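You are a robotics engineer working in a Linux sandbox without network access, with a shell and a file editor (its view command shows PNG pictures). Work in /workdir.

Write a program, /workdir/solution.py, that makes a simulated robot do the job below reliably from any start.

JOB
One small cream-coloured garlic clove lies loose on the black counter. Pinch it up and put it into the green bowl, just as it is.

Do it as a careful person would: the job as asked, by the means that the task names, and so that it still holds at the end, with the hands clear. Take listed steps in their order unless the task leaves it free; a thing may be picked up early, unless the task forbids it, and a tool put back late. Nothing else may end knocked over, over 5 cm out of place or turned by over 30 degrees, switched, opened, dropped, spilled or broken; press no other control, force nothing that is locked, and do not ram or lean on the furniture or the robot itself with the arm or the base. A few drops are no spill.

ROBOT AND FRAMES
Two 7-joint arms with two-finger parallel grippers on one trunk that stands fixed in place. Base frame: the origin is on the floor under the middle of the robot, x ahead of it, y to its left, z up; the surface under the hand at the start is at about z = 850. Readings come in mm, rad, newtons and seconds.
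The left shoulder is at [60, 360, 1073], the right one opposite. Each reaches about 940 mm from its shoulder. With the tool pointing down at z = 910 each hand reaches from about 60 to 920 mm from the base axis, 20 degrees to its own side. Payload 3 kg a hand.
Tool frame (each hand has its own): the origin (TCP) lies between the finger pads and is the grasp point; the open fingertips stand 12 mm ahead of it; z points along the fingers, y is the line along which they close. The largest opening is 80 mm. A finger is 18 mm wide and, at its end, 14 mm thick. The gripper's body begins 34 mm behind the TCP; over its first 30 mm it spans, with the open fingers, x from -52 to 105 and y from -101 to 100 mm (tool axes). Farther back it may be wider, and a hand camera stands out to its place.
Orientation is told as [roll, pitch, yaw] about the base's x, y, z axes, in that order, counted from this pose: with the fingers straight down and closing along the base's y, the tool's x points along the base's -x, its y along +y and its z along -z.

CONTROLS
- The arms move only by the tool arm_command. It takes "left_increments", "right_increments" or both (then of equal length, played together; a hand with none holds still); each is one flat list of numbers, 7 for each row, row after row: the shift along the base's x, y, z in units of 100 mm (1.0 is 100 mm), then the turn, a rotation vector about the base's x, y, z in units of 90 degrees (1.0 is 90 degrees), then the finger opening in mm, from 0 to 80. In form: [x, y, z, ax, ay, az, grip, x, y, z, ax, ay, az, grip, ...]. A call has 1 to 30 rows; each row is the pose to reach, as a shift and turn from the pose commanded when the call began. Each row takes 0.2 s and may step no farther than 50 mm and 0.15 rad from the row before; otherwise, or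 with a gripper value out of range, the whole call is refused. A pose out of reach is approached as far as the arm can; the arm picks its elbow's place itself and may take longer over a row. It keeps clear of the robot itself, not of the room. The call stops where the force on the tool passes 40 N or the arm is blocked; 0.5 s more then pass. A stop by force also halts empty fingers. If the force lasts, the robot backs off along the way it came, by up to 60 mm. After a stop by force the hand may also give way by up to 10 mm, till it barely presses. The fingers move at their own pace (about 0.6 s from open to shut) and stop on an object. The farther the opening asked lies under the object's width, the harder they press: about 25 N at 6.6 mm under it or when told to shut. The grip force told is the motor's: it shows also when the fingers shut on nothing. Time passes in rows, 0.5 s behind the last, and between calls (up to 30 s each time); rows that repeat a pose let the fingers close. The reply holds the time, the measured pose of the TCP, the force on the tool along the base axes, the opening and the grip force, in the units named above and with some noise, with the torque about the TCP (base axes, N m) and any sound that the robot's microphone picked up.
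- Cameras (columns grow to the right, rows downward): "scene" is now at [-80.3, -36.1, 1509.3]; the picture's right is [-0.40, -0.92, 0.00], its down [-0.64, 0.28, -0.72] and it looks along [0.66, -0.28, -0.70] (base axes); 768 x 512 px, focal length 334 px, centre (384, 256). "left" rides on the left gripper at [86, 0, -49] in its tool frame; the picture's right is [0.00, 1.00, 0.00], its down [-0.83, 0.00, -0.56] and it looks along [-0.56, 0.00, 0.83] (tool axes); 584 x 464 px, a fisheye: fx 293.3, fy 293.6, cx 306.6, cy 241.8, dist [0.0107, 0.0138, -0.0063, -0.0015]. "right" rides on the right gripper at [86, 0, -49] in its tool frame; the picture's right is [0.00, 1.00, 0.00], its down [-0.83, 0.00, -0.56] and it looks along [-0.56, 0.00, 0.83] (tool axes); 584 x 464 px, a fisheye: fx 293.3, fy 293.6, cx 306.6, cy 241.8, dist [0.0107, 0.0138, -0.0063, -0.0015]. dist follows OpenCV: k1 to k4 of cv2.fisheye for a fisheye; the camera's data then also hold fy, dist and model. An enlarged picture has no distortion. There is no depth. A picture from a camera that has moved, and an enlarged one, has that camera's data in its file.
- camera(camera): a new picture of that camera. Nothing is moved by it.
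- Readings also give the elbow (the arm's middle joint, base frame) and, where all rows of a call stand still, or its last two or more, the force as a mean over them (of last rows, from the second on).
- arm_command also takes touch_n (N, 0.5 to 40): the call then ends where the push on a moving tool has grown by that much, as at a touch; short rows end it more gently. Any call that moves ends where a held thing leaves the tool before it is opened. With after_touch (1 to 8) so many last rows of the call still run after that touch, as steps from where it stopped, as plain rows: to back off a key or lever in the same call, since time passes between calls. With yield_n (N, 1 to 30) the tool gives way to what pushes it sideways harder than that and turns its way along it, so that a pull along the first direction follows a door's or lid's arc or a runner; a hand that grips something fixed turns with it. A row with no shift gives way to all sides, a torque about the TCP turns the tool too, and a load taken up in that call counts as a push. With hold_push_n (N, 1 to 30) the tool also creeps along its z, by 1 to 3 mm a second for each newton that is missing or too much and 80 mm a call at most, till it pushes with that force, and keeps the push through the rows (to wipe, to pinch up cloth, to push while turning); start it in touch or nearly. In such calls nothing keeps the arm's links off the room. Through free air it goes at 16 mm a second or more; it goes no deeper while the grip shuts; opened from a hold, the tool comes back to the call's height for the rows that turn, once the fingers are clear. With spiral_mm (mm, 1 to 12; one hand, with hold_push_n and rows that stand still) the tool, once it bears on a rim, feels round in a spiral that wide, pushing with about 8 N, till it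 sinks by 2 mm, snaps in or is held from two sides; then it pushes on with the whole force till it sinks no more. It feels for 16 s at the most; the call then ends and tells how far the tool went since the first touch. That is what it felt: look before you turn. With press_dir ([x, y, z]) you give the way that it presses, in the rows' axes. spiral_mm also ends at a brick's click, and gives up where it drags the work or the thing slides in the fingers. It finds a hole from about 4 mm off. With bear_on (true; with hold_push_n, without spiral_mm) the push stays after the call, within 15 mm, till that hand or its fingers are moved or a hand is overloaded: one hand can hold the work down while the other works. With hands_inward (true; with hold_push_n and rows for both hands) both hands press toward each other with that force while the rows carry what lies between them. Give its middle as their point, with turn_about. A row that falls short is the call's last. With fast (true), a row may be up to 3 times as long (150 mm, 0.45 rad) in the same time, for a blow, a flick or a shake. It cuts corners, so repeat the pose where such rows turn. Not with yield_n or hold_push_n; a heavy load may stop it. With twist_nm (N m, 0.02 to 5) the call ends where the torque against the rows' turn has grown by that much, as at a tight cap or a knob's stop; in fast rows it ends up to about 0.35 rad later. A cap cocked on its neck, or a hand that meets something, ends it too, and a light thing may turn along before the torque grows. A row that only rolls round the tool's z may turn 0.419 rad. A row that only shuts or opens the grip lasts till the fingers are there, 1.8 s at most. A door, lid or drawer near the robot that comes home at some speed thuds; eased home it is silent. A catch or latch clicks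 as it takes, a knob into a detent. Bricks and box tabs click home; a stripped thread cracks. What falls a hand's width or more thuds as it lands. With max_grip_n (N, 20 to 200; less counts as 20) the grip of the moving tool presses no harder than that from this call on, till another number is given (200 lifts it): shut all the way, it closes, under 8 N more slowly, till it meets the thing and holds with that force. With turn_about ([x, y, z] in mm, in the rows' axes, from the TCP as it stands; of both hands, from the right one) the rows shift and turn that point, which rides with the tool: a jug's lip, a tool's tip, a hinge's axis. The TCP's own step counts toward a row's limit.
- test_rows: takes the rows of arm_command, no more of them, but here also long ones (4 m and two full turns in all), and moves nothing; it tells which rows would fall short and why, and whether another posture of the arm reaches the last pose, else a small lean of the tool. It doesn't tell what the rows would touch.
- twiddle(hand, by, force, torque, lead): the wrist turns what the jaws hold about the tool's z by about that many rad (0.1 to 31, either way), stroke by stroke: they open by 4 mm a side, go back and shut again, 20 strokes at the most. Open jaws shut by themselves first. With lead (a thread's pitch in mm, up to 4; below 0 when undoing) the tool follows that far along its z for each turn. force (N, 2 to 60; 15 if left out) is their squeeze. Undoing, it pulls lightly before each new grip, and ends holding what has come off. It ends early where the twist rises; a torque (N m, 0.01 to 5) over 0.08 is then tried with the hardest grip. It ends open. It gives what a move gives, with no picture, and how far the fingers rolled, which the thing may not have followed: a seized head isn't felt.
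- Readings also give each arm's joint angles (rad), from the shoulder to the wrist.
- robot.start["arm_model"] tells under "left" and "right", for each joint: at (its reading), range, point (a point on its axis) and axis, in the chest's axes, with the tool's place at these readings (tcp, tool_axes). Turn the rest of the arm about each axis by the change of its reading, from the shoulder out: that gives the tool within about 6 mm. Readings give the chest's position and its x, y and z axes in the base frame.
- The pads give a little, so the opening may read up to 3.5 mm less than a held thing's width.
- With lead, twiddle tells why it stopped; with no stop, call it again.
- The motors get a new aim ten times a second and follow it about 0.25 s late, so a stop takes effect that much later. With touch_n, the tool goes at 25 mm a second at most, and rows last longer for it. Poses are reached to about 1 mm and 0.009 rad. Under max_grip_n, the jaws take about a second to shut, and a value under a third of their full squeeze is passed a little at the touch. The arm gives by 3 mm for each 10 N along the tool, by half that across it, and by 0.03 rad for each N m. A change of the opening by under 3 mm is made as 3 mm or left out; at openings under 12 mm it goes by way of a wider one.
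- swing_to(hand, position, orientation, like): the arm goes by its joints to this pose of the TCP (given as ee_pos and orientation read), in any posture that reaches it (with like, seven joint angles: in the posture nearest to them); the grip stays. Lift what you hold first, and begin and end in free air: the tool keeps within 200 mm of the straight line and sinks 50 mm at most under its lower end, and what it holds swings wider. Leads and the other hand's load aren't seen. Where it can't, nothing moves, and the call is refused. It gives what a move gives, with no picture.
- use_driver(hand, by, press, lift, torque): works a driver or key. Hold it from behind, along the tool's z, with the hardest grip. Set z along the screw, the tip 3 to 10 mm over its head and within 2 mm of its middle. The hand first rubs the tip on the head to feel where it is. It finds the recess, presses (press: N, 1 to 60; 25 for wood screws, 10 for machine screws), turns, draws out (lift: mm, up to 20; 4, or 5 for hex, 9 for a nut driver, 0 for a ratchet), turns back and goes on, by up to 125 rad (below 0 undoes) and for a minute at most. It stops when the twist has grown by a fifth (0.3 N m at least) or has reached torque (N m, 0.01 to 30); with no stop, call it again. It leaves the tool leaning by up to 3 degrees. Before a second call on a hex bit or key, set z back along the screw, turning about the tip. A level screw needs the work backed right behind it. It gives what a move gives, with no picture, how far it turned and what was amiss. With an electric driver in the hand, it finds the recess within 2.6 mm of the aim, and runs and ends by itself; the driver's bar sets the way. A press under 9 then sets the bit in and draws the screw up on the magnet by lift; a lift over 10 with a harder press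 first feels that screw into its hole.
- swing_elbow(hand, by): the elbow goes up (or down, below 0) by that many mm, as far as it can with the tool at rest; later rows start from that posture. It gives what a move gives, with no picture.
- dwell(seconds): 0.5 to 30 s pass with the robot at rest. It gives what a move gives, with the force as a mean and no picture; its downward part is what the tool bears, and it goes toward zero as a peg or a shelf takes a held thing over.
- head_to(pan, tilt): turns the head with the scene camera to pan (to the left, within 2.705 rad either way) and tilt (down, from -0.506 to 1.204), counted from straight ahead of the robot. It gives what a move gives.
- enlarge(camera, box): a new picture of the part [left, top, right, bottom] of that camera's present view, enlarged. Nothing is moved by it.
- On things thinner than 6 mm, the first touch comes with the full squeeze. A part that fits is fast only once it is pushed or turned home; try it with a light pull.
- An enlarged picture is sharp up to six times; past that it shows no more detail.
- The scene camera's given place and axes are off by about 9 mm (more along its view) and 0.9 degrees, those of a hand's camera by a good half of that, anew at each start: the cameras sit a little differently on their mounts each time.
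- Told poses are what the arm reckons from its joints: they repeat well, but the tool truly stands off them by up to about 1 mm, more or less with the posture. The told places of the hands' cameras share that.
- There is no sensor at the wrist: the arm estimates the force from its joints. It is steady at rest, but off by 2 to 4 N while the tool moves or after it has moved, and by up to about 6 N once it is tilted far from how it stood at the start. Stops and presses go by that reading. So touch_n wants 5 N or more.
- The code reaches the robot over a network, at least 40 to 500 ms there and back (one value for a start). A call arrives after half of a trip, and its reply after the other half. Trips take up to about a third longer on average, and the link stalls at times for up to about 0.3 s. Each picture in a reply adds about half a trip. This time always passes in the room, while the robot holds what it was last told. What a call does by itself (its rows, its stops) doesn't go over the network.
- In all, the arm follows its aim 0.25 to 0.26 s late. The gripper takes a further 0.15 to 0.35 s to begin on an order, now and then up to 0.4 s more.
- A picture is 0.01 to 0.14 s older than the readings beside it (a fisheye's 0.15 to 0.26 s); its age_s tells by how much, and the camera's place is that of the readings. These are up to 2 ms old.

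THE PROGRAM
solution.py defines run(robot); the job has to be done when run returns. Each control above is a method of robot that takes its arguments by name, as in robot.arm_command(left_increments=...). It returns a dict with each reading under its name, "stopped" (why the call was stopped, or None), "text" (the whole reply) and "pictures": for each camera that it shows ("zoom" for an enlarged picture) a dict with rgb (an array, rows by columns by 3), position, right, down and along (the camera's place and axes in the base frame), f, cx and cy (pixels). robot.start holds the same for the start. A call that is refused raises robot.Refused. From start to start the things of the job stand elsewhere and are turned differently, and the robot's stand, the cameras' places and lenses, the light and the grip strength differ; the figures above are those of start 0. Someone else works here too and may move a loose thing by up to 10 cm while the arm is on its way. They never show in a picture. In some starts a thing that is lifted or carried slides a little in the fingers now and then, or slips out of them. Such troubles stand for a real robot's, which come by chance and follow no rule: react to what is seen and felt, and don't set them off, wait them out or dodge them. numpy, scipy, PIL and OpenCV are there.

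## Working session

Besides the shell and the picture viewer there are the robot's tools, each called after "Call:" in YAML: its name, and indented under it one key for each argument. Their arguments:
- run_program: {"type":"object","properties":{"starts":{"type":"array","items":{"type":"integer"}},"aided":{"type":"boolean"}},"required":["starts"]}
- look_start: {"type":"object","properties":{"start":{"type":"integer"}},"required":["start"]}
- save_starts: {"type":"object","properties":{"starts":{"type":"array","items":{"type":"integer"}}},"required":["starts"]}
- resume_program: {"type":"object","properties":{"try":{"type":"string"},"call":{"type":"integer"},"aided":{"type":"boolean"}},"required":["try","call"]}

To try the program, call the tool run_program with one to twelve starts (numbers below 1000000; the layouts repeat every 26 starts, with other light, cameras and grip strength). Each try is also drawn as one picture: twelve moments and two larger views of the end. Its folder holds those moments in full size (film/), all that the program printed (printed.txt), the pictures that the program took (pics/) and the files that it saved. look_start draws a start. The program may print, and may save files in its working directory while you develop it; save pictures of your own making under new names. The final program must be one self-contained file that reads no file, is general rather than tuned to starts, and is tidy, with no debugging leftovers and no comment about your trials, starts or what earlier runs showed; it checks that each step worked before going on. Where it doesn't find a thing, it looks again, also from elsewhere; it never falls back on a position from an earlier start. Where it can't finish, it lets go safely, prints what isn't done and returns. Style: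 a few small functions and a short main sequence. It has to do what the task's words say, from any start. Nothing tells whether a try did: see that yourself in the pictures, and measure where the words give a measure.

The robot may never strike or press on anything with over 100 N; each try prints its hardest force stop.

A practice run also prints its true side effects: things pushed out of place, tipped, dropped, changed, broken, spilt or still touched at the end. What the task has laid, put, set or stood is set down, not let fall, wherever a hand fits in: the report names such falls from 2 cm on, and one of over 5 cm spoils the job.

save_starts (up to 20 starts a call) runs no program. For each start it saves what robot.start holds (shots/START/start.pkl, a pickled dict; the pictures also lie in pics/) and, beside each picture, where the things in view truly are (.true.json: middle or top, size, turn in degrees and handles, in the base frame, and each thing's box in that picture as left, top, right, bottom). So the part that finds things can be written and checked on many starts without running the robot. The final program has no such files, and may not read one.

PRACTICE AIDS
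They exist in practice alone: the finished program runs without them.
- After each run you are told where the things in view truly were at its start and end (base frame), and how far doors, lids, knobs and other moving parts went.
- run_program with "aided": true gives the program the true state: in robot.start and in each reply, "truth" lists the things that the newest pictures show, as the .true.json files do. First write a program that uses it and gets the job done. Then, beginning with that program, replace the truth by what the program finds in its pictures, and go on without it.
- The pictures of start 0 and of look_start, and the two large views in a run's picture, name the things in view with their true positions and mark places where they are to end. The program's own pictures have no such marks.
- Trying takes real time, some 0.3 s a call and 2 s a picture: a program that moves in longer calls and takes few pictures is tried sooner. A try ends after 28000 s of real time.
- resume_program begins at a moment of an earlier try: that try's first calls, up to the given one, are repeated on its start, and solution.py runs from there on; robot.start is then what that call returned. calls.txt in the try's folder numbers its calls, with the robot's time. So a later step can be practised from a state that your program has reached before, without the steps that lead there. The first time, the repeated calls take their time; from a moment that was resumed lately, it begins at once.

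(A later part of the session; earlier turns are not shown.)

View /workdir/g.png

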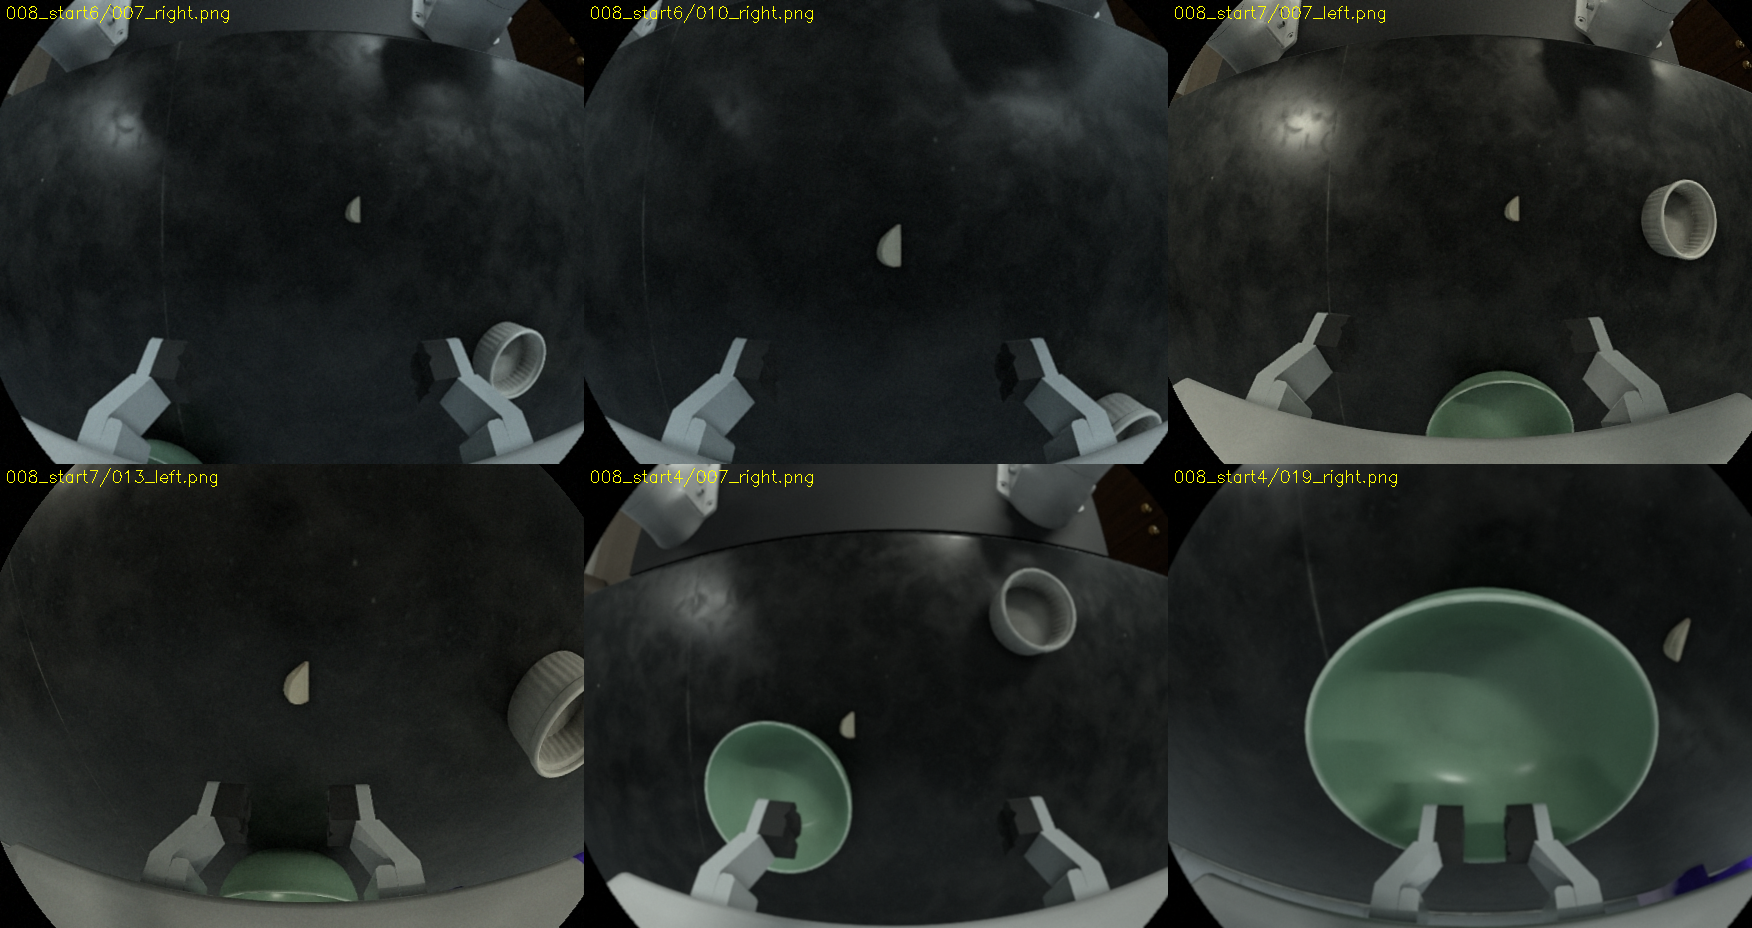

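```bash
cd /workdir; cp main.py main_old.py; cat > main.py <<'EOF'
"""Pinch a loose garlic clove off the counter and set it down in the green bowl."""
from collections import namedtuple
from itertools import product

import cv2
import numpy as np
from scipy.optimize import least_squares
from scipy.spatial import cKDTree
from scipy.spatial.transform import Rotation

# Lengths are in mm, angles in rad and forces in N. Places of an arm are those of the left one.
COUNTER_Z = 850.0
WORK_AREA = np.array([[230.0, -600.0], [850.0, 600.0]])
UP = np.array([0.0, 0.0, 1.0])
SHOULDER = np.array([60.0, 360.0])
PARK = np.array([450.0, 450.0, 1200.0])
HEAD_VIEWS = [(0.0, 0.85), (0.4, 0.85), (-0.4, 0.85)]
SEARCH_PLACES = np.array([(440, 0), (440, -180), (620, -150), (640, 60), (640, 280), (440, 220)], float)
ATTEMPTS = 8

# The hand, in its tool frame.
TIP_AHEAD = 12.0
TIP_HALF_WIDTH = 9.0
BODY_BEHIND = 34.0
CAMERA_AT = np.array([86.0, 0.0, -49.0])
CAMERA_TILT = 0.59
METAL_TIP = np.array([[8.7, 9.0, 12.0], [8.7, 13.7, 12.0], [8.7, 13.7, -1.0], [8.7, 9.0, -1.0]])
FINGER_BOXES = [((-9, 0, -7), (9, 14, 12)), ((-11, 9, -34), (11, 27, -7))]
BODY_BOXES = [((-21, -101, -60), (21, 101, -34)), ((-30, -101, -115), (30, 101, -60)),
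              ((-54, -16, -83), (-30, 16, -46)), ((72, -16, -90), (110, 16, -48)),
              ((30, -6, -100), (80, 6, -70))]
GRIP_STEP = 3.0

Bowl = namedtuple("Bowl", "xy radius height")
Clove = namedtuple("Clove", "xy footprint")
Pose = namedtuple("Pose", "position yaw lean")
Grasp = namedtuple("Grasp", "above down opening")


class Setback(Exception):
    """A step of the job didn't work."""


def check(worked, otherwise):
    if not worked:
        raise Setback(otherwise)


def distance(a, b):
    return np.linalg.norm(a - b, axis=-1)


# ---------------------------------------------------------------- camera geometry

def camera_axes(pic):
    return np.array([pic["right"], pic["down"], pic["along"]])


def bend(pic, angle):
    """How far from the picture's centre, in focal lengths, a ray that far off the axis shows."""
    if pic.get("model") != "fisheye":
        return np.tan(np.minimum(angle, 1.5))
    return angle * np.polyval([*pic["dist"][::-1], 1.0], angle ** 2)


def project(pic, points):
    """The pixels at which points of the base frame show."""
    local = (points - pic["position"]) @ camera_axes(pic).T
    off = np.hypot(local[..., 0], local[..., 1]) + 1e-9
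    flat = local[..., :2] * (bend(pic, np.arctan2(off, local[..., 2])) / off)[..., None]
    return flat * [pic["f"], pic.get("fy", pic["f"])] + [pic["cx"], pic["cy"]]


def rays(pic, pixels):
    """The unit vectors of the base frame along which these pixels look."""
    flat = (pixels - np.array([pic["cx"], pic["cy"]])) / [pic["f"], pic.get("fy", pic["f"])]
    off = np.linalg.norm(flat, axis=-1, keepdims=True) + 1e-9
    angles = np.linspace(0.0, 1.5, 1500)
    angle = np.interp(off, bend(pic, angles), angles)
    return np.concatenate([flat / off * np.sin(angle), np.cos(angle)], axis=-1) @ camera_axes(pic)


def top_view(pic, low, high, height, grain=1.0):
    """The picture laid flat at a height over the counter: the colour and the x, y of each cell."""
    xy = np.moveaxis(np.mgrid[low[0]:high[0]:grain, low[1]:high[1]:grain], 0, -1)
    pixels = project(pic, np.insert(xy, 2, COUNTER_Z + height, axis=-1)).astype(np.float32)
    return cv2.remap(pic["rgb"], pixels, None, cv2.INTER_LINEAR), xy


# ---------------------------------------------------------------- finding things

def disc(width):
    return cv2.getStructuringElement(cv2.MORPH_ELLIPSE, (int(width) | 1,) * 2)


def green_mask(rgb):
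    """The bowl's pixels, with its paler rim and without its dim glow on the counter."""
    smooth = cv2.GaussianBlur(rgb.astype(np.float32), (0, 0), 1.0)
    red, green, blue = np.moveaxis(np.log(smooth + 12.0), -1, 0)
    tint = np.minimum(green - (red + blue) / 2, green - red + 0.05)
    glaze = ((tint > 0.135) & (smooth[..., 1] > 30)).astype(np.uint8)
    glaze = cv2.morphologyEx(glaze, cv2.MORPH_OPEN, disc(3))
    rim = (tint > 0.075) & (smooth[..., 1] > 55) & (cv2.dilate(glaze, disc(9)) > 0)
    return cv2.morphologyEx(glaze | rim, cv2.MORPH_CLOSE, disc(5))


def green_outline(pic):
    """The downward rays that graze the largest green thing in a picture."""
    outlines, _ = cv2.findContours(green_mask(pic["rgb"]), cv2.RETR_EXTERNAL, cv2.CHAIN_APPROX_NONE)
    outline = max(outlines, key=cv2.contourArea, default=None)
    if outline is None or cv2.contourArea(outline) < 400:
        return np.empty((0, 3))
    sight = rays(pic, cv2.convexHull(outline)[:, 0].astype(float))
    return sight[sight[:, 2] < -0.05]


def crossings(pic, sight, top):
    """Where rays cross the levels from the counter up to `top`."""
    drop = COUNTER_Z + np.linspace(0.0, top, 18)[:, None] - pic["position"][2]
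    return pic["position"] + (drop / sight[:, 2])[..., None] * sight


def outside_wall(bowl, points):
    """How far sideways points lie outside the bowl's rounded wall."""
    share = np.clip((points[..., 2] - COUNTER_Z) / bowl.height, 0.0, 1.0)
    return distance(points[..., :2], bowl.xy) - bowl.radius * (1.0 - 0.45 * (1.0 - share) ** 2.3)


def misses(bowl, pic, sight):
    """How far each ray passes outside the bowl."""
    return outside_wall(bowl, crossings(pic, sight, bowl.height)).min(axis=0)


def find_bowl(pic):
    """A round bowl, nearly as high as its radius, fitted to the green outline, or None."""
    sight = green_outline(pic)
    if len(sight) < 10:
        return None

    def shaped(params):
        return Bowl(params[:2], params[2], 0.9 * params[2])

    middle, radius = cv2.minEnclosingCircle(crossings(pic, sight, 60.0)[-1, :, :2].astype(np.float32))
    params = np.array([*middle, np.clip(radius, 50.0, 100.0)])
    for scale in (6.0, 1.5):
        fit = least_squares(lambda p: misses(shaped(p), pic, sight), params, loss="cauchy", f_scale=scale)
        params = fit.x
    return shaped(params) if 45 < params[2] < 110 and np.median(np.abs(fit.fun)) < 3.0 else None


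def bowl_has_moved(pic, bowl):
    """Whether green shows below the camera where the bowl shouldn't be."""
    sight = green_outline(pic)
    return np.sum(misses(bowl, pic, sight[sight[:, 2] < -0.5]) > 12) > 3


def find_cloves(pic, low, high, grain=1.0):
    """The pale, clove-sized spots with dark counter round them, the most clove-like first."""
    rgb, xy = top_view(pic, low, high, 3.0, grain)
    grey = cv2.GaussianBlur(rgb.mean(axis=2).astype(np.float32), (0, 0), 0.8)
    grey[cv2.dilate(green_mask(rgb), disc(3 / grain)) > 0] = np.percentile(grey, 25)
    window = np.ones((int(41 / grain),) * 2, np.uint8)
    relief = cv2.morphologyEx(grey, cv2.MORPH_TOPHAT, window)
    pale = (relief > 20) & (relief > 0.33 * cv2.dilate(relief, window))
    _, labels, stats, _ = cv2.connectedComponentsWithStats(pale.astype(np.uint8))
    areas = stats[:, cv2.CC_STAT_AREA] * grain ** 2
    found = []
    for label in np.flatnonzero((areas > 120) & (areas < 750)):
        spot = labels == label
        apart = cv2.distanceTransform((~spot).astype(np.uint8), cv2.DIST_L2, 3) * grain
        contrast = np.median(grey[spot]) / (np.percentile(grey[(apart > 3) & (apart < 8)], 92) + 5)
        width, length = sorted(cv2.minAreaRect(xy[spot].astype(np.float32))[1])
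        colour = rgb[spot].mean(axis=0)
        if width > 8 and 17 < length < 46 and contrast > 1.4 and np.ptp(colour) < 0.35 * colour.max():
            oddness = abs(np.log(areas[label] / 320)) + 1 / contrast
            found.append((oddness, Clove(xy[spot].mean(axis=0), xy[spot])))
    return [clove for _, clove in sorted(found, key=lambda entry: entry[0])]


def find_clove_near(pic, xy, reach, grain=1.0):
    """The most clove-like spot of the work area within `reach` of a place, or None."""
    for clove in find_cloves(pic, xy - reach - 25, xy + reach + 25, grain):
        if distance(clove.xy, xy) < reach and np.all(clove.xy == np.clip(clove.xy, *WORK_AREA)):
            return clove
    return None


def find_clutter(pic, xy):
    """The places round xy that are taken by pale things wider than a clove."""
    rgb, cells = top_view(pic, xy - 85, xy + 85, 0.0, 2.0)
    grey = cv2.GaussianBlur(rgb.mean(axis=2), (0, 0), 1.0)
    pale = (grey > 1.5 * np.percentile(grey, 25) + 18) & (green_mask(rgb) == 0)
    return cells[cv2.morphologyEx(pale.astype(np.uint8), cv2.MORPH_OPEN, disc(11)) > 0]


def clove_lies_in(pic, bowl):
    """Whether a clove-sized spot on the bowl's floor is cream instead of green."""
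    rgb, xy = top_view(pic, bowl.xy - bowl.radius, bowl.xy + bowl.radius, 12.0)
    red, green, _ = np.moveaxis(np.log(cv2.GaussianBlur(rgb, (0, 0), 1.0) + 12.0), -1, 0)
    floor = distance(xy, bowl.xy) < 0.65 * bowl.radius
    cream = floor & (green - red < 0.5 * np.median((green - red)[floor]))
    return cv2.morphologyEx(cream.astype(np.uint8), cv2.MORPH_OPEN, disc(7)).sum() > 120


def match_fingertip(pic, corners):
    """How well a finger's metal tip is found near where it should show, and the ray to its end."""
    grey = np.where(green_mask(pic["rgb"]), 25, pic["rgb"].mean(axis=2)).astype(np.float32)
    pixels = project(pic, corners)
    left, top = np.floor(pixels.min(axis=0)).astype(int) - 8
    right, bottom = np.ceil(pixels.max(axis=0)).astype(int) + [8, -4]
    model = np.zeros((bottom - top, right - left), np.float32)
    cv2.fillConvexPoly(model, np.round((pixels - [left, top]) * 16).astype(np.int32), 1.0, shift=4)
    slack = 40
    area = grey[top - slack:bottom + slack, left - slack:right + slack]
    _, score, _, best = cv2.minMaxLoc(cv2.matchTemplate(area, model, cv2.TM_CCOEFF_NORMED))
    return score, rays(pic, pixels[:2].mean(axis=0) + best - slack)


# ---------------------------------------------------------------- the hand

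def tool_axes(yaw, lean):
    """Fingers down, leant about their closing line (over 0: the camera rises), then turned."""
    return Rotation.from_euler("ZY", [yaw, lean]).as_matrix() @ np.diag([-1.0, 1.0, -1.0])


def between(start, end, share):
    return Pose(*(a + share * (b - a) for a, b in zip(start, end)))


def raised(pose, by):
    return pose._replace(position=pose.position + by * UP)


class Hand:
    """One arm with its gripper and its camera."""

    def __init__(self, robot, side):
        self.robot, self.side, self.reply = robot, side, robot.start
        self.mirror = np.array([1.0, 1.0 if side == "left" else -1.0, 1.0])
        self.shoulder = SHOULDER * self.mirror[:2]
        self.opening = 80.0
        self.tips_seen = {}

    def read(self, name):
        return np.array(self.reply[f"{self.side}_{name}"], dtype=float)

    @property
    def pose(self):
        _, lean, yaw = self.read("orientation")
        return Pose(self.read("ee_pos"), yaw, lean)

    @property
    def axes(self):
        return Rotation.from_euler("xyz", self.read("orientation")).as_matrix() @ tool_axes(0, 0)

    def rows(self, poses):
        rows = []
        for pose in poses:
            turn = Rotation.from_matrix(tool_axes(pose.yaw, pose.lean) @ self.axes.T).as_rotvec()
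            rows += [*(pose.position - self.pose.position) / 100, *turn / (np.pi / 2), self.opening]
        return {f"{self.side}_increments": [float(value) for value in rows]}

    def reaches(self, *poses):
        way = [between(self.pose, poses[0], share) for share in (0.25, 0.5, 0.75)]
        return "fall short" not in self.robot.test_rows(**self.rows([*way, *poses]))["text"]

    def move(self, pose, step=40.0, **options):
        """Go straight to a pose, by `step` a row. Tells whether the hand got there."""
        turn = abs(pose.yaw - self.pose.yaw) + abs(pose.lean - self.pose.lean)
        count = int(max(distance(pose.position, self.pose.position) / step, turn / 0.13)) + 1
        if count > 22:
            return all(self.move(goal, step, **options) for goal in (between(self.pose, pose, 0.5), pose))
        way = [between(self.pose, pose, (row + 1) / count) for row in range(count)]
        self.reply = self.robot.arm_command(**self.rows(way), **options)
        return not self.reply["stopped"] and distance(self.pose.position, pose.position) < 6

    def land(self, pose, doubt):
        """Sink till something is touched, slowly within `doubt` of a pose. Tells how far over it."""
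        if self.move(raised(pose, doubt), step=5, touch_n=7):
            self.move(raised(pose, -doubt - 3), step=1.5, touch_n=5)
        return self.pose.position[2] - pose.position[2]

    def grip(self, opening):
        self.opening = float(np.clip(opening, 0.0, 80.0))
        row = {f"{self.side}_increments": [0.0] * 6 + [self.opening]}
        self.reply = self.robot.arm_command(**row, max_grip_n=20)

    def squeeze(self):
        """How far something between the pads keeps them from the opening asked."""
        return self.read("finger_gap") - self.opening

    def holds(self):
        return self.squeeze() > 1.0

    def look(self):
        """A picture of the hand's camera. Open fingertips in it tell where the camera truly sits."""
        pic = self.robot.camera(camera=self.side)["pictures"][self.side]
        position, axes = self.pose.position, self.axes
        for finger in (-1, 1) if self.opening > 60 else ():
            corners = (METAL_TIP + [0, self.read("finger_gap") / 2, 0]) * [1, finger, 1]
            score, ray = match_fingertip(pic, position + corners @ axes.T)
            if score > self.tips_seen.get(finger, [0.88])[0]:
                from_camera = corners[:2].mean(axis=0) + (position - pic["position"]) @ axes
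                self.tips_seen[finger] = (score, from_camera, ray @ axes)
        return self.corrected(pic)

    def zoom(self, pic, xy):
        """An enlarged picture of the counter round a place in `pic`."""
        middle = project(pic, np.append(xy, COUNTER_Z))
        middle = np.clip(middle, 60, np.array(pic["rgb"].shape[1::-1]) - 60)
        box = [int(value) for value in (*(middle - 60), *(middle + 60))]
        return self.corrected(self.robot.enlarge(camera=self.side, box=box)["pictures"]["zoom"])

    def corrected(self, pic):
        """The picture with its camera shifted so that the rays to the fingertips meet them."""
        weight, pull = 0.002 * np.eye(3), np.zeros(3)
        for _, from_camera, ray in self.tips_seen.values():
            across = np.eye(3) - np.outer(ray, ray)
            weight, pull = weight + across, pull + across @ from_camera
        return dict(pic, position=pic["position"] + self.axes @ np.linalg.solve(weight, pull))

    def look_down_at(self, xy, height):
        """A picture of a place from straight above, or from nearer the robot if that is too far."""
        for lean in (CAMERA_TILT, CAMERA_TILT / 2, 0.0):
            camera = np.append(xy, COUNTER_Z) - height * tool_axes(0, lean - CAMERA_TILT)[:, 2]
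            pose = Pose(camera - tool_axes(0, lean) @ CAMERA_AT, 0.0, lean)
            pose.position[2] = max(pose.position[2], COUNTER_Z + 110)
            if self.reaches(pose):
                break
        self.move(pose)
        return self.look()

    def park(self):
        self.move(Pose(PARK * self.mirror, 0.0, 0.0))


# ---------------------------------------------------------------- planning

def box_points(boxes):
    grids = [np.meshgrid(*(np.linspace(a, b, int((b - a) / 8) + 2) for a, b in zip(*box))) for box in boxes]
    return np.concatenate([np.stack(grid, axis=-1).reshape(-1, 3) for grid in grids])


FINGER_POINTS, BODY_POINTS = box_points(FINGER_BOXES), box_points(BODY_BOXES)


def swept_points(grasp, top):
    """The points lower than `top` that the hand passes on its way down to a grasp."""
    finger = FINGER_POINTS + [0, grasp.opening / 2, 0]
    points = np.concatenate([finger, finger * [1, -1, 1], BODY_POINTS])
    points = points @ tool_axes(grasp.down.yaw, grasp.down.lean).T
    points = points[points[:, 2] + grasp.down.position[2] < COUNTER_Z + top]
    way = points + np.linspace(grasp.down.position, grasp.above.position, 9)[:, None]
    return way[way[..., 2] < COUNTER_Z + top]


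def clearance(grasp, bowl):
    """The least room between the hand and the bowl."""
    way = swept_points(grasp, bowl.height + 15)
    return np.maximum(outside_wall(bowl, way), way[:, 2] - COUNTER_Z - bowl.height).min()


def heading(yaw):
    """The level directions of the hand: ahead, and along the closing line."""
    return np.array([[np.cos(yaw), np.sin(yaw)], [-np.sin(yaw), np.cos(yaw)]])


def make_grasp(clove, yaw, lean, aside, bowl):
    """Fingertips on the counter across the clove's longest chord, their middle `aside` of it."""
    ahead, across = (clove.footprint @ heading(yaw).T).T
    chords, edges = np.histogram(ahead, bins=np.arange(ahead.min(), ahead.max() + 1.5, 1.5))
    widest = edges[:-1][chords > 0.9 * chords.max()].mean() + 0.75
    middle = np.array([widest, (across.min() + across.max()) / 2 + aside]) @ heading(yaw)
    axes = tool_axes(yaw, lean)
    lowest_edge = axes @ [-TIP_HALF_WIDTH * np.clip(lean / 0.15, -1, 1), 0, TIP_AHEAD]
    down = np.append(middle, COUNTER_Z) - lowest_edge
    above = down - axes[:, 2] * (bowl.height + 20) / np.cos(lean)
    steps = np.ceil((14 + 2 * abs(aside)) / GRIP_STEP)
    return Grasp(Pose(above, yaw, lean), Pose(down, yaw, lean), np.ptp(across) - 4 + steps * GRIP_STEP)


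def narrowest_yaw(clove):
    """The hand's yaw at which it closes across the clove's least width."""
    yaws = np.radians(np.arange(-90.0, 90.0))
    return min(yaws, key=lambda yaw: np.ptp(clove.footprint @ heading(yaw)[1]))


def plan_grasp(hand, clove, bowl, clutter, failed):
    """The plainest grasp in reach that leaves room to the things around and is unlike failed ones."""
    square, near_clutter = narrowest_yaw(clove), cKDTree(clutter)
    yaws = square + np.radians(np.arange(-180, 181, 10))
    ranked = []
    for yaw, lean, aside in product(yaws[abs(yaws) < 1.75], (0, 0.2, -0.2, 0.4, -0.4, 0.6), (0, 12, -12, 24, -24)):
        grasp = make_grasp(clove, yaw, lean, aside, bowl)
        room = clearance(grasp, bowl)
        if room > 2 and grasp.opening <= 80:
            free = near_clutter.query(swept_points(grasp, 44)[:, :2], distance_upper_bound=8)[0].min()
            cost = abs(np.sin(yaw - square)) + 0.2 * abs(yaw) + 2.5 * abs(lean) + abs(aside) / 30
            cost += max(0, 12 - room) / 4 + max(0, 8 - free) / 4
            cost += sum(max(0, 1 - abs(yaw - other.down.yaw) / 0.5) for other in failed)
            ranked.append((cost, grasp))
    for _, grasp in sorted(ranked, key=lambda entry: entry[0])[:40]:
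        if hand.reaches(grasp.above, grasp.down):
            return grasp
    raise Setback("the hand finds no free way to the clove")


def plan_release(hand, bowl):
    """The pose in reach, near the bowl's middle, in which the gripper's body meets the rim."""
    inward = (hand.shoulder - bowl.xy) / distance(hand.shoulder, bowl.xy)
    for lean, shift in product((0.0, -0.1), (0, 12, 24)):
        pose = Pose(np.append(bowl.xy + shift * inward, COUNTER_Z + bowl.height - BODY_BEHIND), 0.0, lean)
        if hand.reaches(raised(pose, 66), pose):
            return pose
    raise Setback("the bowl is out of reach")


# ---------------------------------------------------------------- the steps of the job

def survey(robot):
    """The rough places of those of the clove and the bowl that the head's camera sees."""
    seen = {}
    for pan, tilt in HEAD_VIEWS:
        robot.head_to(pan=pan, tilt=tilt)
        pic = robot.camera(camera="scene")["pictures"]["scene"]
        things = {"bowl": find_bowl(pic), "clove": next(iter(find_cloves(pic, *WORK_AREA)), None)}
        seen = {name: thing.xy for name, thing in things.items() if thing} | seen
        if len(seen) == 2:
            break
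    return seen


def search(hand, name, seen):
    """Home in on the clove or the bowl from above: where it was last seen, else all over the counter."""
    hint = [seen[name]] if name in seen else []
    for xy in [*hint, *SEARCH_PLACES * hand.mirror[:2]]:
        for _ in range(4):
            pic = hand.look_down_at(xy, 300 if name == "bowl" else 200)
            thing = find_bowl(pic) if name == "bowl" else find_clove_near(pic, xy, 170)
            if thing is None:
                break
            if distance(thing.xy, xy) < 35:
                seen[name] = thing.xy
                return thing, pic
            xy = thing.xy
    raise Setback(f"the {name} isn't found")


def hover_over_clove(hand, bowl, seen, failed):
    """Choose a grasp, go above it and make sure that nothing has moved meanwhile."""
    clove, pic = search(hand, "clove", seen)
    clove = find_clove_near(hand.zoom(pic, clove.xy), clove.xy, 10, grain=0.25)
    check(clove, "the clove doesn't show in the close view")
    check(not bowl_has_moved(pic, bowl), "the bowl has moved")
    grasp = plan_grasp(hand, clove, bowl, find_clutter(pic, clove.xy), failed)
    hand.opening = grasp.opening
    check(hand.move(grasp.above), "the hand didn't get above the clove")
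    pic = hand.look()
    check(not bowl_has_moved(pic, bowl), "the bowl has moved")
    check(find_clove_near(pic, clove.xy, 6), "the clove has moved")
    return grasp


def close_gently(hand):
    """Close in small steps till the clove is held. Gives up if a finger climbs its sloping side."""
    level = hand.pose.position[2]
    while hand.opening > 5 + GRIP_STEP:
        hand.grip(hand.opening - GRIP_STEP)
        if hand.reply["stopped"] or hand.pose.position[2] > level + 0.9:
            return False
        if hand.squeeze() > 2.8:
            return True
    return False


def pinch_up(hand, grasp):
    """Set the fingertips on the counter beside the clove, pinch and lift. Tells whether it is held."""
    pinched = abs(hand.land(grasp.down, doubt=4)) < 3.5 and close_gently(hand)
    if not pinched:
        hand.grip(grasp.opening)
    return hand.move(grasp.above, step=12) and pinched and hand.holds()


def carry_over_bowl(hand, bowl, seen):
    """Bring the clove over the bowl, following it if it has moved. Gives the pose to let go in."""
    for _ in range(4):
        release = plan_release(hand, bowl)
        check(hand.move(raised(release, 66), step=25) and hand.holds(), "the clove didn't get to the bowl")
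        aim, bowl = bowl.xy, find_bowl(hand.look()) or search(hand, "bowl", seen)[0]
        seen["bowl"] = bowl.xy
        if distance(bowl.xy, aim) < 10:
            return plan_release(hand, bowl)
    raise Setback("the bowl doesn't stay in place")


def let_go(hand):
    hand.grip(hand.opening + 15)
    hand.move(raised(hand.pose, 80), step=15)
    hand.grip(80)


def set_down(hand, release):
    """Lower the clove as deep as the hand goes into the bowl and let go there."""
    height = hand.land(release, doubt=8)
    if abs(height) > 8 or not hand.holds():
        hand.move(raised(release, 66), step=15)
        raise Setback("the clove didn't get down into the bowl")
    let_go(hand)


def recover(hand, grasp):
    """Lay a clove that is still held back where it was taken, and open the hand."""
    if hand.holds():
        hand.move(grasp.above, step=25)
        hand.land(grasp.down, doubt=4)
        let_go(hand)
    hand.grip(80)


def run(robot):
    hands = [Hand(robot, "left"), Hand(robot, "right")]
    seen, failed, grasp = {}, [], None
    for _ in range(ATTEMPTS):
        for hand in hands:
            hand.park()
        seen |= survey(robot)
        hand = min(hands, key=lambda h: max((distance(xy, h.shoulder) for xy in seen.values()), default=0))
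        try:
            bowl, pic = search(hand, "bowl", seen)
            if not (grasp and clove_lies_in(pic, bowl)):
                grasp = hover_over_clove(hand, bowl, seen, failed)
                if not pinch_up(hand, grasp):
                    failed.append(grasp)
                    raise Setback("the pinch didn't take the clove")
                set_down(hand, carry_over_bowl(hand, bowl, seen))
                bowl, pic = search(hand, "bowl", seen)
                check(clove_lies_in(pic, bowl), "the clove doesn't show in the bowl")
            hand.park()
            print("Done: the clove lies in the green bowl.")
            return
        except (Setback, robot.Refused) as trouble:
            print(f"Setback: {trouble}.")
            recover(hand, grasp)
    hand.park()
    print("Not done: the clove has not been put into the green bowl.")
EOF
cat > dev.py <<'EOF'


# ================= DEV WRAPPER =================
import pickle, time as _time
_run = run
class _Log:
    def __init__(s, robot):
        s._r = robot; s.start = robot.start; s.Refused = robot.Refused; s.n = 0; s.pics = []; s.prev = {}
    def __getattr__(s, name):
        f = getattr(s._r, name)
        def call(**kw):
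            r = f(**kw); s.n += 1
            if name == 'arm_command':
                side = 'left' if 'left_increments' in kw else 'right'
                rows = kw[side + '_increments']
                opt = {k: v for k, v in kw.items() if 'incr' not in k}
                print(f"{s.n:3d} t{r['time']:.1f} {side[0]} n{len(rows)//7} {opt} pos {r[side+'_ee_pos']} ori {r[side+'_orientation']} F {r[side+'_ft_force']} ask {rows[-1]:.1f} gap {r[side+'_finger_gap']} gf {r[side+'_gripper_force']} {r['stopped'] or ''} {r.get('sound','')}")
            elif name == 'test_rows':
                if 'fall short' in r['text']: print(f"{s.n:3d} test: {r['text'][:200]}")
            for t in r.get('truth', []):
                k = (t['name'], tuple(t['size']))
                if k in s.prev and np.linalg.norm(np.array(t['centre']) - s.prev[k]) > 3 and t['size'][0] != 15:
                    print(f"{s.n:3d}    TRUTH {t['name']} {s.prev[k]} -> {t['centre']} yaw {t['yaw']} tilt {t['tilt']}")
                s.prev[k] = np.array(t['centre'])
            return r
        return call
def _trace(name, show):
    f = globals()[name]
    def g(*a, **k):
        t = _time.process_time(); r = f(*a, **k)
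        print(f"      {name} -> {show(r)} ({_time.process_time()-t:.1f}s)")
        _KEEP.append((name, [x for x in a if not isinstance(x, Hand)], r))
        return r
    globals()[name] = g
_KEEP = []
np.set_printoptions(precision=1, suppress=True, linewidth=200)
_trace('find_bowl', lambda b: b and f"{b.xy} R {b.radius:.1f}")
_trace('find_clove_near', lambda c: c and f"{c.xy}")
_trace('survey', str)
_trace('bowl_has_moved', str)
_trace('clove_lies_in', str)
_trace('find_clutter', len)
_trace('plan_grasp', lambda g: f"{g.down.position} yaw {np.degrees(g.down.yaw):.0f} lean {np.degrees(g.down.lean):.0f} op {g.opening:.1f}")
def _plain(x):
    if isinstance(x, _Log): return None
    if hasattr(x, '_asdict'): return {k: _plain(v) for k, v in x._asdict().items()}
    if isinstance(x, (list, tuple)): return [_plain(v) for v in x]
    return x
def run(robot):
    try:
        _run(_Log(robot))
    finally:
        pickle.dump(_plain(_KEEP), open('keep.pkl', 'wb'))
EOF
python3 --version; cat main.py dev.py > solution.py; python3 -c "import solution"
```

```text
Python 3.13.15
```

Call:
run_program:
  starts: [0,4]
  aided: true

```text
start 0: the program ran to its end; ended at 54 s after 35 calls; force stops 0; side effects: none; picture: runs/011_start0/film.png
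truly, at the start (base frame, mm): bowl middle [548.0, -236.0, 884.0], turned 47.0 degrees; garlic husk middle [467.0, 28.0, 856.0], turned -90.0 degrees; garlic husk middle [467.0, 27.0, 853.0], turned -90.0 degrees; ramekin middle [687.0, 230.0, 873.0], turned -90.0 degrees
truly, at the end (base frame, mm): bowl middle [548.0, -236.0, 884.0], turned 47.0 degrees; garlic husk middle [544.0, -235.0, 860.0], turned -88.0 degrees; garlic husk middle [544.0, -236.0, 857.0], turned -88.0 degrees
: 20} pos [472.0, 28.3, 862.6] ori [-0.003, 0.004, 0.005] F [0.2, 0.3, -0.9] ask 23.0 gap 23.0 gf 0.2  
 18 t23.8 r n1 {'max_grip_n': 20} pos [472.0, 28.3, 862.6] ori [-0.003, 0.004, 0.005] F [0.1, 0.3, -0.8] ask 20.0 gap 20.2 gf 0.1  
 19 t25.2 r n1 {'max_grip_n': 20} pos [472.0, 28.3, 862.5] ori [-0.003, 0.004, 0.005] F [0.1, 0.3, -0.9] ask 17.0 gap 17.1 gf 0.1  
 20 t26.6 r n1 {'max_grip_n': 20} pos [472.0, 28.3, 862.8] ori [-0.003, 0.004, 0.005] F [0.2, 0.3, -0.6] ask 14.0 gap 15.4 gf 10.4  
 21 t32.4 r n1 {'max_grip_n': 20} pos [472.0, 28.3, 862.7] ori [-0.003, 0.004, 0.005] F [0.1, 0.3, -0.8] ask 11.0 gap 15.4 gf 12.5  
 22 t34.7 r n8 {} pos [472.0, 28.8, 950.3] ori [0.003, 0.002, -0.002] F [-0.4, 0.0, -1.8] ask 11.0 gap 15.4 gf 12.6  
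 22    TRUTH garlic husk [467.  28. 856.] -> [467.0, 29.0, 944.0] yaw -90.0 tilt 90
 24 t38.0 r n12 {} pos [547.2, -236.5, 950.2] ori [0.0, -0.005, 0.002] F [-0.5, 0.8, -0.6] ask 11.0 gap 15.4 gf 12.4  
 24    TRUTH garlic husk [467.  29. 944.] -> [542.0, -237.0, 943.0] yaw -90.0 tilt 91
      find_bowl -> [ 548.  -235.7] R 75.0 (0.0s)
 27 t41.7 r n12 {'touch_n': 7} pos [548.2, -235.6, 891.3] ori [0.002, 0.004, 0.0] F [-1.4, 0.7, 0.0] ask 11.0 gap 15.4 gf 12.8  
 27    TRUTH garlic husk [ 542. -237.  943.] -> [543.0, -236.0, 885.0] yaw -90.0 tilt 90
 28 t44.1 r n13 {'touch_n': 5} pos [548.8, -235.4, 883.9] ori [0.0, 0.0, 0.0] F [-0.6, 1.0, -0.7] ask 11.0 gap 15.4 gf 12.4 stopped in row 8 (right hand): the force on the tool changed by as much as was asked; the commanded pose now lies on the row's line, as far along as the tool got 
 28    TRUTH garlic husk [ 543. -236.  885.] -> [544.0, -235.0, 877.0] yaw -90.0 tilt 90
 29 t45.2 r n1 {'max_grip_n': 20} pos [548.8, -235.4, 883.9] ori [0.0, 0.0, 0.0] F [-0.7, 0.9, -0.8] ask 26.0 gap 25.5 gf 0.0  
 29    TRUTH garlic husk [ 544. -235.  877.] -> [544.0, -235.0, 860.0] yaw -88.0 tilt 90
 30 t47.1 r n6 {} pos [548.4, -235.4, 964.0] ori [0.0, 0.0, 0.0] F [-0.9, 0.8, 0.3] ask 26.0 gap 25.5 gf 0.1  
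 31 t48.9 r n1 {'max_grip_n': 20} pos [548.3, -235.3, 964.2] ori [0.0, 0.0, 0.0] F [-1.0, 0.9, 0.5] ask 80.0 gap 79.5 gf 0.0  
 33 t51.0 r n5 {} pos [591.8, -235.7, 1061.4] ori [0.001, 0.588, 0.002] F [-1.7, 1.9, 0.1] ask 80.0 gap 79.5 gf 0.0  
      find_bowl -> [ 547.8 -236.4] R 76.1 (0.0s)
      clove_lies_in -> True (0.0s)
 35 t53.7 r n8 {} pos [450.3, -450.3, 1199.5] ori [-0.002, 0.0, -0.007] F [-0.8, -0.3, 0.1] ask 80.0 gap 79.5 gf 0.0  
Done: the clove lies in the green bowl.

start 4: the program ran to its end; ended at 62 s after 36 calls; force stops 0; side effects: none; picture: runs/011_start4/film.png
truly, at the start (base frame, mm): bowl middle [536.0, -36.0, 884.0], turned 158.0 degrees; garlic husk middle [467.0, 28.0, 856.0], turned -90.0 degrees; ramekin middle [347.0, 230.0, 873.0], turned -90.0 degrees; garlic husk middle [467.0, 27.0, 853.0], turned -90.0 degrees
truly, at the end (base frame, mm): bowl middle [536.0, -35.0, 884.0], turned 158.0 degrees; ramekin middle [347.0, 230.0, 873.0], turned -90.0 degrees
grip_n': 20} pos [466.7, 30.8, 865.0] ori [0.003, 0.604, 1.745] F [-0.6, -1.3, -0.8] ask 31.3 gap 31.3 gf 0.0  
 19 t30.8 r n1 {'max_grip_n': 20} pos [466.7, 30.8, 865.0] ori [0.003, 0.604, 1.745] F [-0.6, -1.3, -0.8] ask 28.3 gap 28.2 gf 0.2  
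 20 t32.4 r n1 {'max_grip_n': 20} pos [466.7, 30.8, 865.0] ori [0.003, 0.604, 1.745] F [-0.6, -1.2, -0.7] ask 25.3 gap 25.3 gf 0.0  
 21 t34.4 r n1 {'max_grip_n': 20} pos [466.7, 30.8, 865.1] ori [0.003, 0.604, 1.745] F [-0.6, -1.3, -0.7] ask 22.3 gap 23.6 gf 5.1  
 22 t36.5 r n1 {'max_grip_n': 20} pos [466.7, 30.8, 865.1] ori [0.003, 0.604, 1.745] F [-0.6, -1.3, -0.7] ask 19.3 gap 23.6 gf 15.6  
 23 t39.2 r n9 {} pos [455.8, 90.1, 953.0] ori [0.003, 0.604, 1.747] F [-0.3, 0.5, -1.3] ask 19.3 gap 23.6 gf 15.5  
 23    TRUTH garlic husk [464.  30. 856.] -> [453.0, 89.0, 944.0] yaw -95.0 tilt 90
 25 t44.1 r n19 {} pos [533.4, -36.3, 950.1] ori [-0.007, -0.005, 0.0] F [0.2, 0.2, -0.5] ask 19.3 gap 23.5 gf 15.1  
 25    TRUTH garlic husk [453.  89. 944.] -> [538.0, -33.0, 942.0] yaw 158.0 tilt 82
      find_bowl -> [534.4 -36.1] R 74.1 (0.0s)
 28 t48.2 r n12 {'touch_n': 7} pos [534.1, -36.3, 890.8] ori [0.001, -0.003, 0.003] F [-0.2, 0.2, 0.2] ask 19.3 gap 23.5 gf 15.5  
 28    TRUTH garlic husk [538. -33. 942.] -> [539.0, -33.0, 883.0] yaw 158.0 tilt 82
 29 t50.7 r n13 {'touch_n': 5} pos [534.7, -35.9, 884.0] ori [0.0, 0.0, -0.007] F [0.2, 0.2, -0.2] ask 19.3 gap 23.5 gf 15.1 stopped in row 8 (right hand): the force on the tool changed by as much as was asked; the commanded pose now lies on the row's line, as far along as the tool got 
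 29    TRUTH garlic husk [539. -33. 883.] -> [540.0, -33.0, 876.0] yaw 158.0 tilt 82
 30 t52.1 r n1 {'max_grip_n': 20} pos [534.7, -35.8, 884.0] ori [0.0, 0.0, -0.007] F [0.2, 0.1, -0.3] ask 34.3 gap 34.5 gf 0.0  
 30    TRUTH garlic husk [540. -33. 876.] -> [545.0, -33.0, 860.0] yaw 164.0 tilt 90
 31 t54.2 r n6 {} pos [534.8, -36.5, 963.6] ori [0.0, 0.0, -0.007] F [0.0, 0.0, -1.4] ask 34.3 gap 34.5 gf 0.1  
 32 t56.0 r n1 {'max_grip_n': 20} pos [534.8, -36.4, 963.6] ori [0.0, 0.0, -0.005] F [-0.7, -0.3, -0.9] ask 80.0 gap 79.6 gf 0.0  
 34 t58.3 r n5 {} pos [578.2, -36.2, 1060.9] ori [0.002, 0.59, 0.0] F [1.1, -0.5, -0.3] ask 80.0 gap 79.6 gf 0.0  
      find_bowl -> [534.  -35.1] R 76.1 (0.0s)
      clove_lies_in -> True (0.0s)
 36 t62.2 r n12 {} pos [450.4, -450.1, 1200.7] ori [0.003, -0.002, 0.004] F [0.6, 1.1, -0.5] ask 80.0 gap 79.6 gf 0.1  
Done: the clove lies in the green bowl.
```

```bash
cd /workdir; cat runs/011_start0/printed.txt | head -32; echo; cat runs/011_start4/printed.txt | head -36
```

```text
  1 t2.7 l n10 {} pos [450.2, 450.6, 1199.9] ori [-0.003, 0.0, -0.003] F [-1.2, -0.8, 0.9] ask 80.0 gap 80.1 gf 0.1  
  2 t4.2 r n4 {} pos [449.9, -450.6, 1199.9] ori [0.004, 0.0, 0.001] F [-0.1, 0.1, -1.0] ask 80.0 gap 80.1 gf 0.0  
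      find_bowl -> [ 564.7 -240.8] R 79.4 (0.0s)
      survey -> {'bowl': array([ 564.7, -240.8]), 'clove': array([481.1,  27.4])} (0.2s)
  6 t8.8 r n8 {} pos [608.3, -239.6, 1061.8] ori [-0.011, 0.592, -0.002] F [-0.8, 0.8, 0.5] ask 80.0 gap 80.1 gf 0.1  
      find_bowl -> [ 547.8 -236.2] R 75.9 (0.0s)
  9 t11.7 r n8 {} pos [525.0, 27.0, 961.0] ori [0.0, 0.589, -0.003] F [1.0, 0.1, 1.6] ask 80.0 gap 80.1 gf 0.1  
      find_clove_near -> [468.2  29.2] (0.0s)
      find_clove_near -> [469.7  29.8] (0.0s)
      bowl_has_moved -> False (0.0s)
      find_clutter -> 0 (0.0s)
      plan_grasp -> [471.9  28.5 862. ] yaw 0 lean 0 op 26.0 (0.5s)
 13 t14.8 r n5 {} pos [472.7, 28.0, 950.9] ori [0.007, -0.005, -0.002] F [-0.6, 0.3, 0.1] ask 26.0 gap 26.3 gf 0.0  
      bowl_has_moved -> False (0.0s)
      find_clove_near -> [468.1  29.3] (0.0s)
 15 t19.3 r n17 {'touch_n': 7} pos [471.9, 29.2, 865.2] ori [-0.003, 0.005, 0.005] F [-0.9, 0.0, -0.5] ask 26.0 gap 26.3 gf 0.0  
 16 t20.9 r n7 {'touch_n': 5} pos [471.8, 29.2, 862.6] ori [-0.003, 0.004, 0.005] F [-0.2, 0.3, -0.4] ask 26.0 gap 26.0 gf 0.0 stopped in row 4 (right hand): the force on the tool changed by as much as was asked; the commanded pose now lies on the row's line, as far along as the tool got 
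 17 t22.3 r n1 {'max_grip_n': 20} pos [472.0, 28.3, 862.6] ori [-0.003, 0.004, 0.005] F [0.2, 0.3, -0.9] ask 23.0 gap 23.0 gf 0.2  
 18 t23.8 r n1 {'max_grip_n': 20} pos [472.0, 28.3, 862.6] ori [-0.003, 0.004, 0.005] F [0.1, 0.3, -0.8] ask 20.0 gap 20.2 gf 0.1  
 19 t25.2 r n1 {'max_grip_n': 20} pos [472.0, 28.3, 862.5] ori [-0.003, 0.004, 0.005] F [0.1, 0.3, -0.9] ask 17.0 gap 17.1 gf 0.1  
 20 t26.6 r n1 {'max_grip_n': 20} pos [472.0, 28.3, 862.8] ori [-0.003, 0.004, 0.005] F [0.2, 0.3, -0.6] ask 14.0 gap 15.4 gf 10.4  
 21 t32.4 r n1 {'max_grip_n': 20} pos [472.0, 28.3, 862.7] ori [-0.003, 0.004, 0.005] F [0.1, 0.3, -0.8] ask 11.0 gap 15.4 gf 12.5  
 22 t34.7 r n8 {} pos [472.0, 28.8, 950.3] ori [0.003, 0.002, -0.002] F [-0.4, 0.0, -1.8] ask 11.0 gap 15.4 gf 12.6  
 22    TRUTH garlic husk [467.  28. 856.] -> [467.0, 29.0, 944.0] yaw -90.0 tilt 90
 24 t38.0 r n12 {} pos [547.2, -236.5, 950.2] ori [0.0, -0.005, 0.002] F [-0.5, 0.8, -0.6] ask 11.0 gap 15.4 gf 12.4  
 24    TRUTH garlic husk [467.  29. 944.] -> [542.0, -237.0, 943.0] yaw -90.0 tilt 91
      find_bowl -> [ 548.  -235.7] R 75.0 (0.0s)
 27 t41.7 r n12 {'touch_n': 7} pos [548.2, -235.6, 891.3] ori [0.002, 0.004, 0.0] F [-1.4, 0.7, 0.0] ask 11.0 gap 15.4 gf 12.8  
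 27    TRUTH garlic husk [ 542. -237.  943.] -> [543.0, -236.0, 885.0] yaw -90.0 tilt 90
 28 t44.1 r n13 {'touch_n': 5} pos [548.8, -235.4, 883.9] ori [0.0, 0.0, 0.0] F [-0.6, 1.0, -0.7] ask 11.0 gap 15.4 gf 12.4 stopped in row 8 (right hand): the force on the tool changed by as much as was asked; the commanded pose now lies on the row's line, as far along as the tool got 
 28    TRUTH garlic husk [ 543. -236.  885.] -> [544.0, -235.0, 877.0] yaw -90.0 tilt 90
 29 t45.2 r n1 {'max_grip_n': 20} pos [548.8, -235.4, 883.9] ori [0.0, 0.0, 0.0] F [-0.7, 0.9, -0.8] ask 26.0 gap 25.5 gf 0.0  

  1 t2.1 l n7 {} pos [449.5, 450.0, 1200.0] ori [-0.002, -0.004, -0.002] F [1.3, -0.3, -0.4] ask 80.0 gap 80.1 gf 0.0  
  2 t4.3 r n7 {} pos [449.6, -450.1, 1200.1] ori [0.002, -0.002, 0.0] F [0.0, 0.7, -0.1] ask 80.0 gap 80.1 gf 0.1  
      find_bowl -> [539.6 -37.5] R 79.1 (0.0s)
      survey -> {'bowl': array([539.6, -37.5]), 'clove': array([473.5,  26.4])} (0.2s)
  6 t10.4 r n12 {} pos [583.6, -37.2, 1059.5] ori [-0.002, 0.593, -0.002] F [0.8, -0.5, -2.1] ask 80.0 gap 80.1 gf 0.0  
      find_bowl -> [533.5 -36.4] R 75.7 (0.0s)
  9 t13.1 r n4 {} pos [518.1, 26.1, 963.4] ori [-0.004, 0.592, -0.002] F [0.9, -0.6, -0.7] ask 80.0 gap 80.1 gf 0.1  
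      find_clove_near -> [466.6  29.4] (0.0s)
      find_clove_near -> [467.3  29.4] (0.0s)
      bowl_has_moved -> False (0.0s)
      find_clutter -> 0 (0.0s)
      plan_grasp -> [466.4  30.6 865. ] yaw 100 lean 34 op 37.3 (0.4s)
 13 t18.5 r n14 {} pos [456.2, 90.0, 952.8] ori [0.002, 0.597, 1.749] F [-0.6, 0.6, -0.4] ask 37.3 gap 37.2 gf 0.0  
      bowl_has_moved -> False (0.0s)
      find_clove_near -> [469.4  28.2] (0.0s)
 15 t24.1 r n21 {'touch_n': 7} pos [466.4, 31.2, 868.9] ori [0.002, 0.595, 1.745] F [-0.4, -1.1, -0.5] ask 37.3 gap 37.2 gf 0.1  
 16 t26.1 r n8 {'touch_n': 5} pos [466.7, 30.8, 865.0] ori [0.003, 0.604, 1.745] F [-0.8, -1.3, -0.1] ask 37.3 gap 37.2 gf 0.1 stopped in row 5 (right hand): the force on the tool changed by as much as was asked; the commanded pose now lies on the row's line, as far along as the tool got 
 17 t27.7 r n1 {'max_grip_n': 20} pos [466.7, 30.8, 865.0] ori [0.003, 0.604, 1.745] F [-0.6, -1.1, -0.7] ask 34.3 gap 34.3 gf 0.0  
 18 t29.2 r n1 {'max_grip_n': 20} pos [466.7, 30.8, 865.0] ori [0.003, 0.604, 1.745] F [-0.6, -1.3, -0.8] ask 31.3 gap 31.3 gf 0.0  
 19 t30.8 r n1 {'max_grip_n': 20} pos [466.7, 30.8, 865.0] ori [0.003, 0.604, 1.745] F [-0.6, -1.3, -0.8] ask 28.3 gap 28.2 gf 0.2  
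 20 t32.4 r n1 {'max_grip_n': 20} pos [466.7, 30.8, 865.0] ori [0.003, 0.604, 1.745] F [-0.6, -1.2, -0.7] ask 25.3 gap 25.3 gf 0.0  
 21 t34.4 r n1 {'max_grip_n': 20} pos [466.7, 30.8, 865.1] ori [0.003, 0.604, 1.745] F [-0.6, -1.3, -0.7] ask 22.3 gap 23.6 gf 5.1  
 22 t36.5 r n1 {'max_grip_n': 20} pos [466.7, 30.8, 865.1] ori [0.003, 0.604, 1.745] F [-0.6, -1.3, -0.7] ask 19.3 gap 23.6 gf 15.6  
 23 t39.2 r n9 {} pos [455.8, 90.1, 953.0] ori [0.003, 0.604, 1.747] F [-0.3, 0.5, -1.3] ask 19.3 gap 23.6 gf 15.5  
 23    TRUTH garlic husk [464.  30. 856.] -> [453.0, 89.0, 944.0] yaw -95.0 tilt 90
 25 t44.1 r n19 {} pos [533.4, -36.3, 950.1] ori [-0.007, -0.005, 0.0] F [0.2, 0.2, -0.5] ask 19.3 gap 23.5 gf 15.1  
 25    TRUTH garlic husk [453.  89. 944.] -> [538.0, -33.0, 942.0] yaw 158.0 tilt 82
      find_bowl -> [534.4 -36.1] R 74.1 (0.0s)
 28 t48.2 r n12 {'touch_n': 7} pos [534.1, -36.3, 890.8] ori [0.001, -0.003, 0.003] F [-0.2, 0.2, 0.2] ask 19.3 gap 23.5 gf 15.5  
 28    TRUTH garlic husk [538. -33. 942.] -> [539.0, -33.0, 883.0] yaw 158.0 tilt 82
 29 t50.7 r n13 {'touch_n': 5} pos [534.7, -35.9, 884.0] ori [0.0, 0.0, -0.007] F [0.2, 0.2, -0.2] ask 19.3 gap 23.5 gf 15.1 stopped in row 8 (right hand): the force on the tool changed by as much as was asked; the commanded pose now lies on the row's line, as far along as the tool got 
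 29    TRUTH garlic husk [539. -33. 883.] -> [540.0, -33.0, 876.0] yaw 158.0 tilt 82
 30 t52.1 r n1 {'max_grip_n': 20} pos [534.7, -35.8, 884.0] ori [0.0, 0.0, -0.007] F [0.2, 0.1, -0.3] ask 34.3 gap 34.5 gf 0.0  
 30    TRUTH garlic husk [540. -33. 876.] -> [545.0, -33.0, 860.0] yaw 164.0 tilt 90
 31 t54.2 r n6 {} pos [534.8, -36.5, 963.6] ori [0.0, 0.0, -0.007] F [0.0, 0.0, -1.4] ask 34.3 gap 34.5 gf 0.1  
 32 t56.0 r n1 {'max_grip_n': 20} pos [534.8, -36.4, 963.6] ori [0.0, 0.0, -0.005] F [-0.7, -0.3, -0.9] ask 80.0 gap 79.6 gf 0.0  
```

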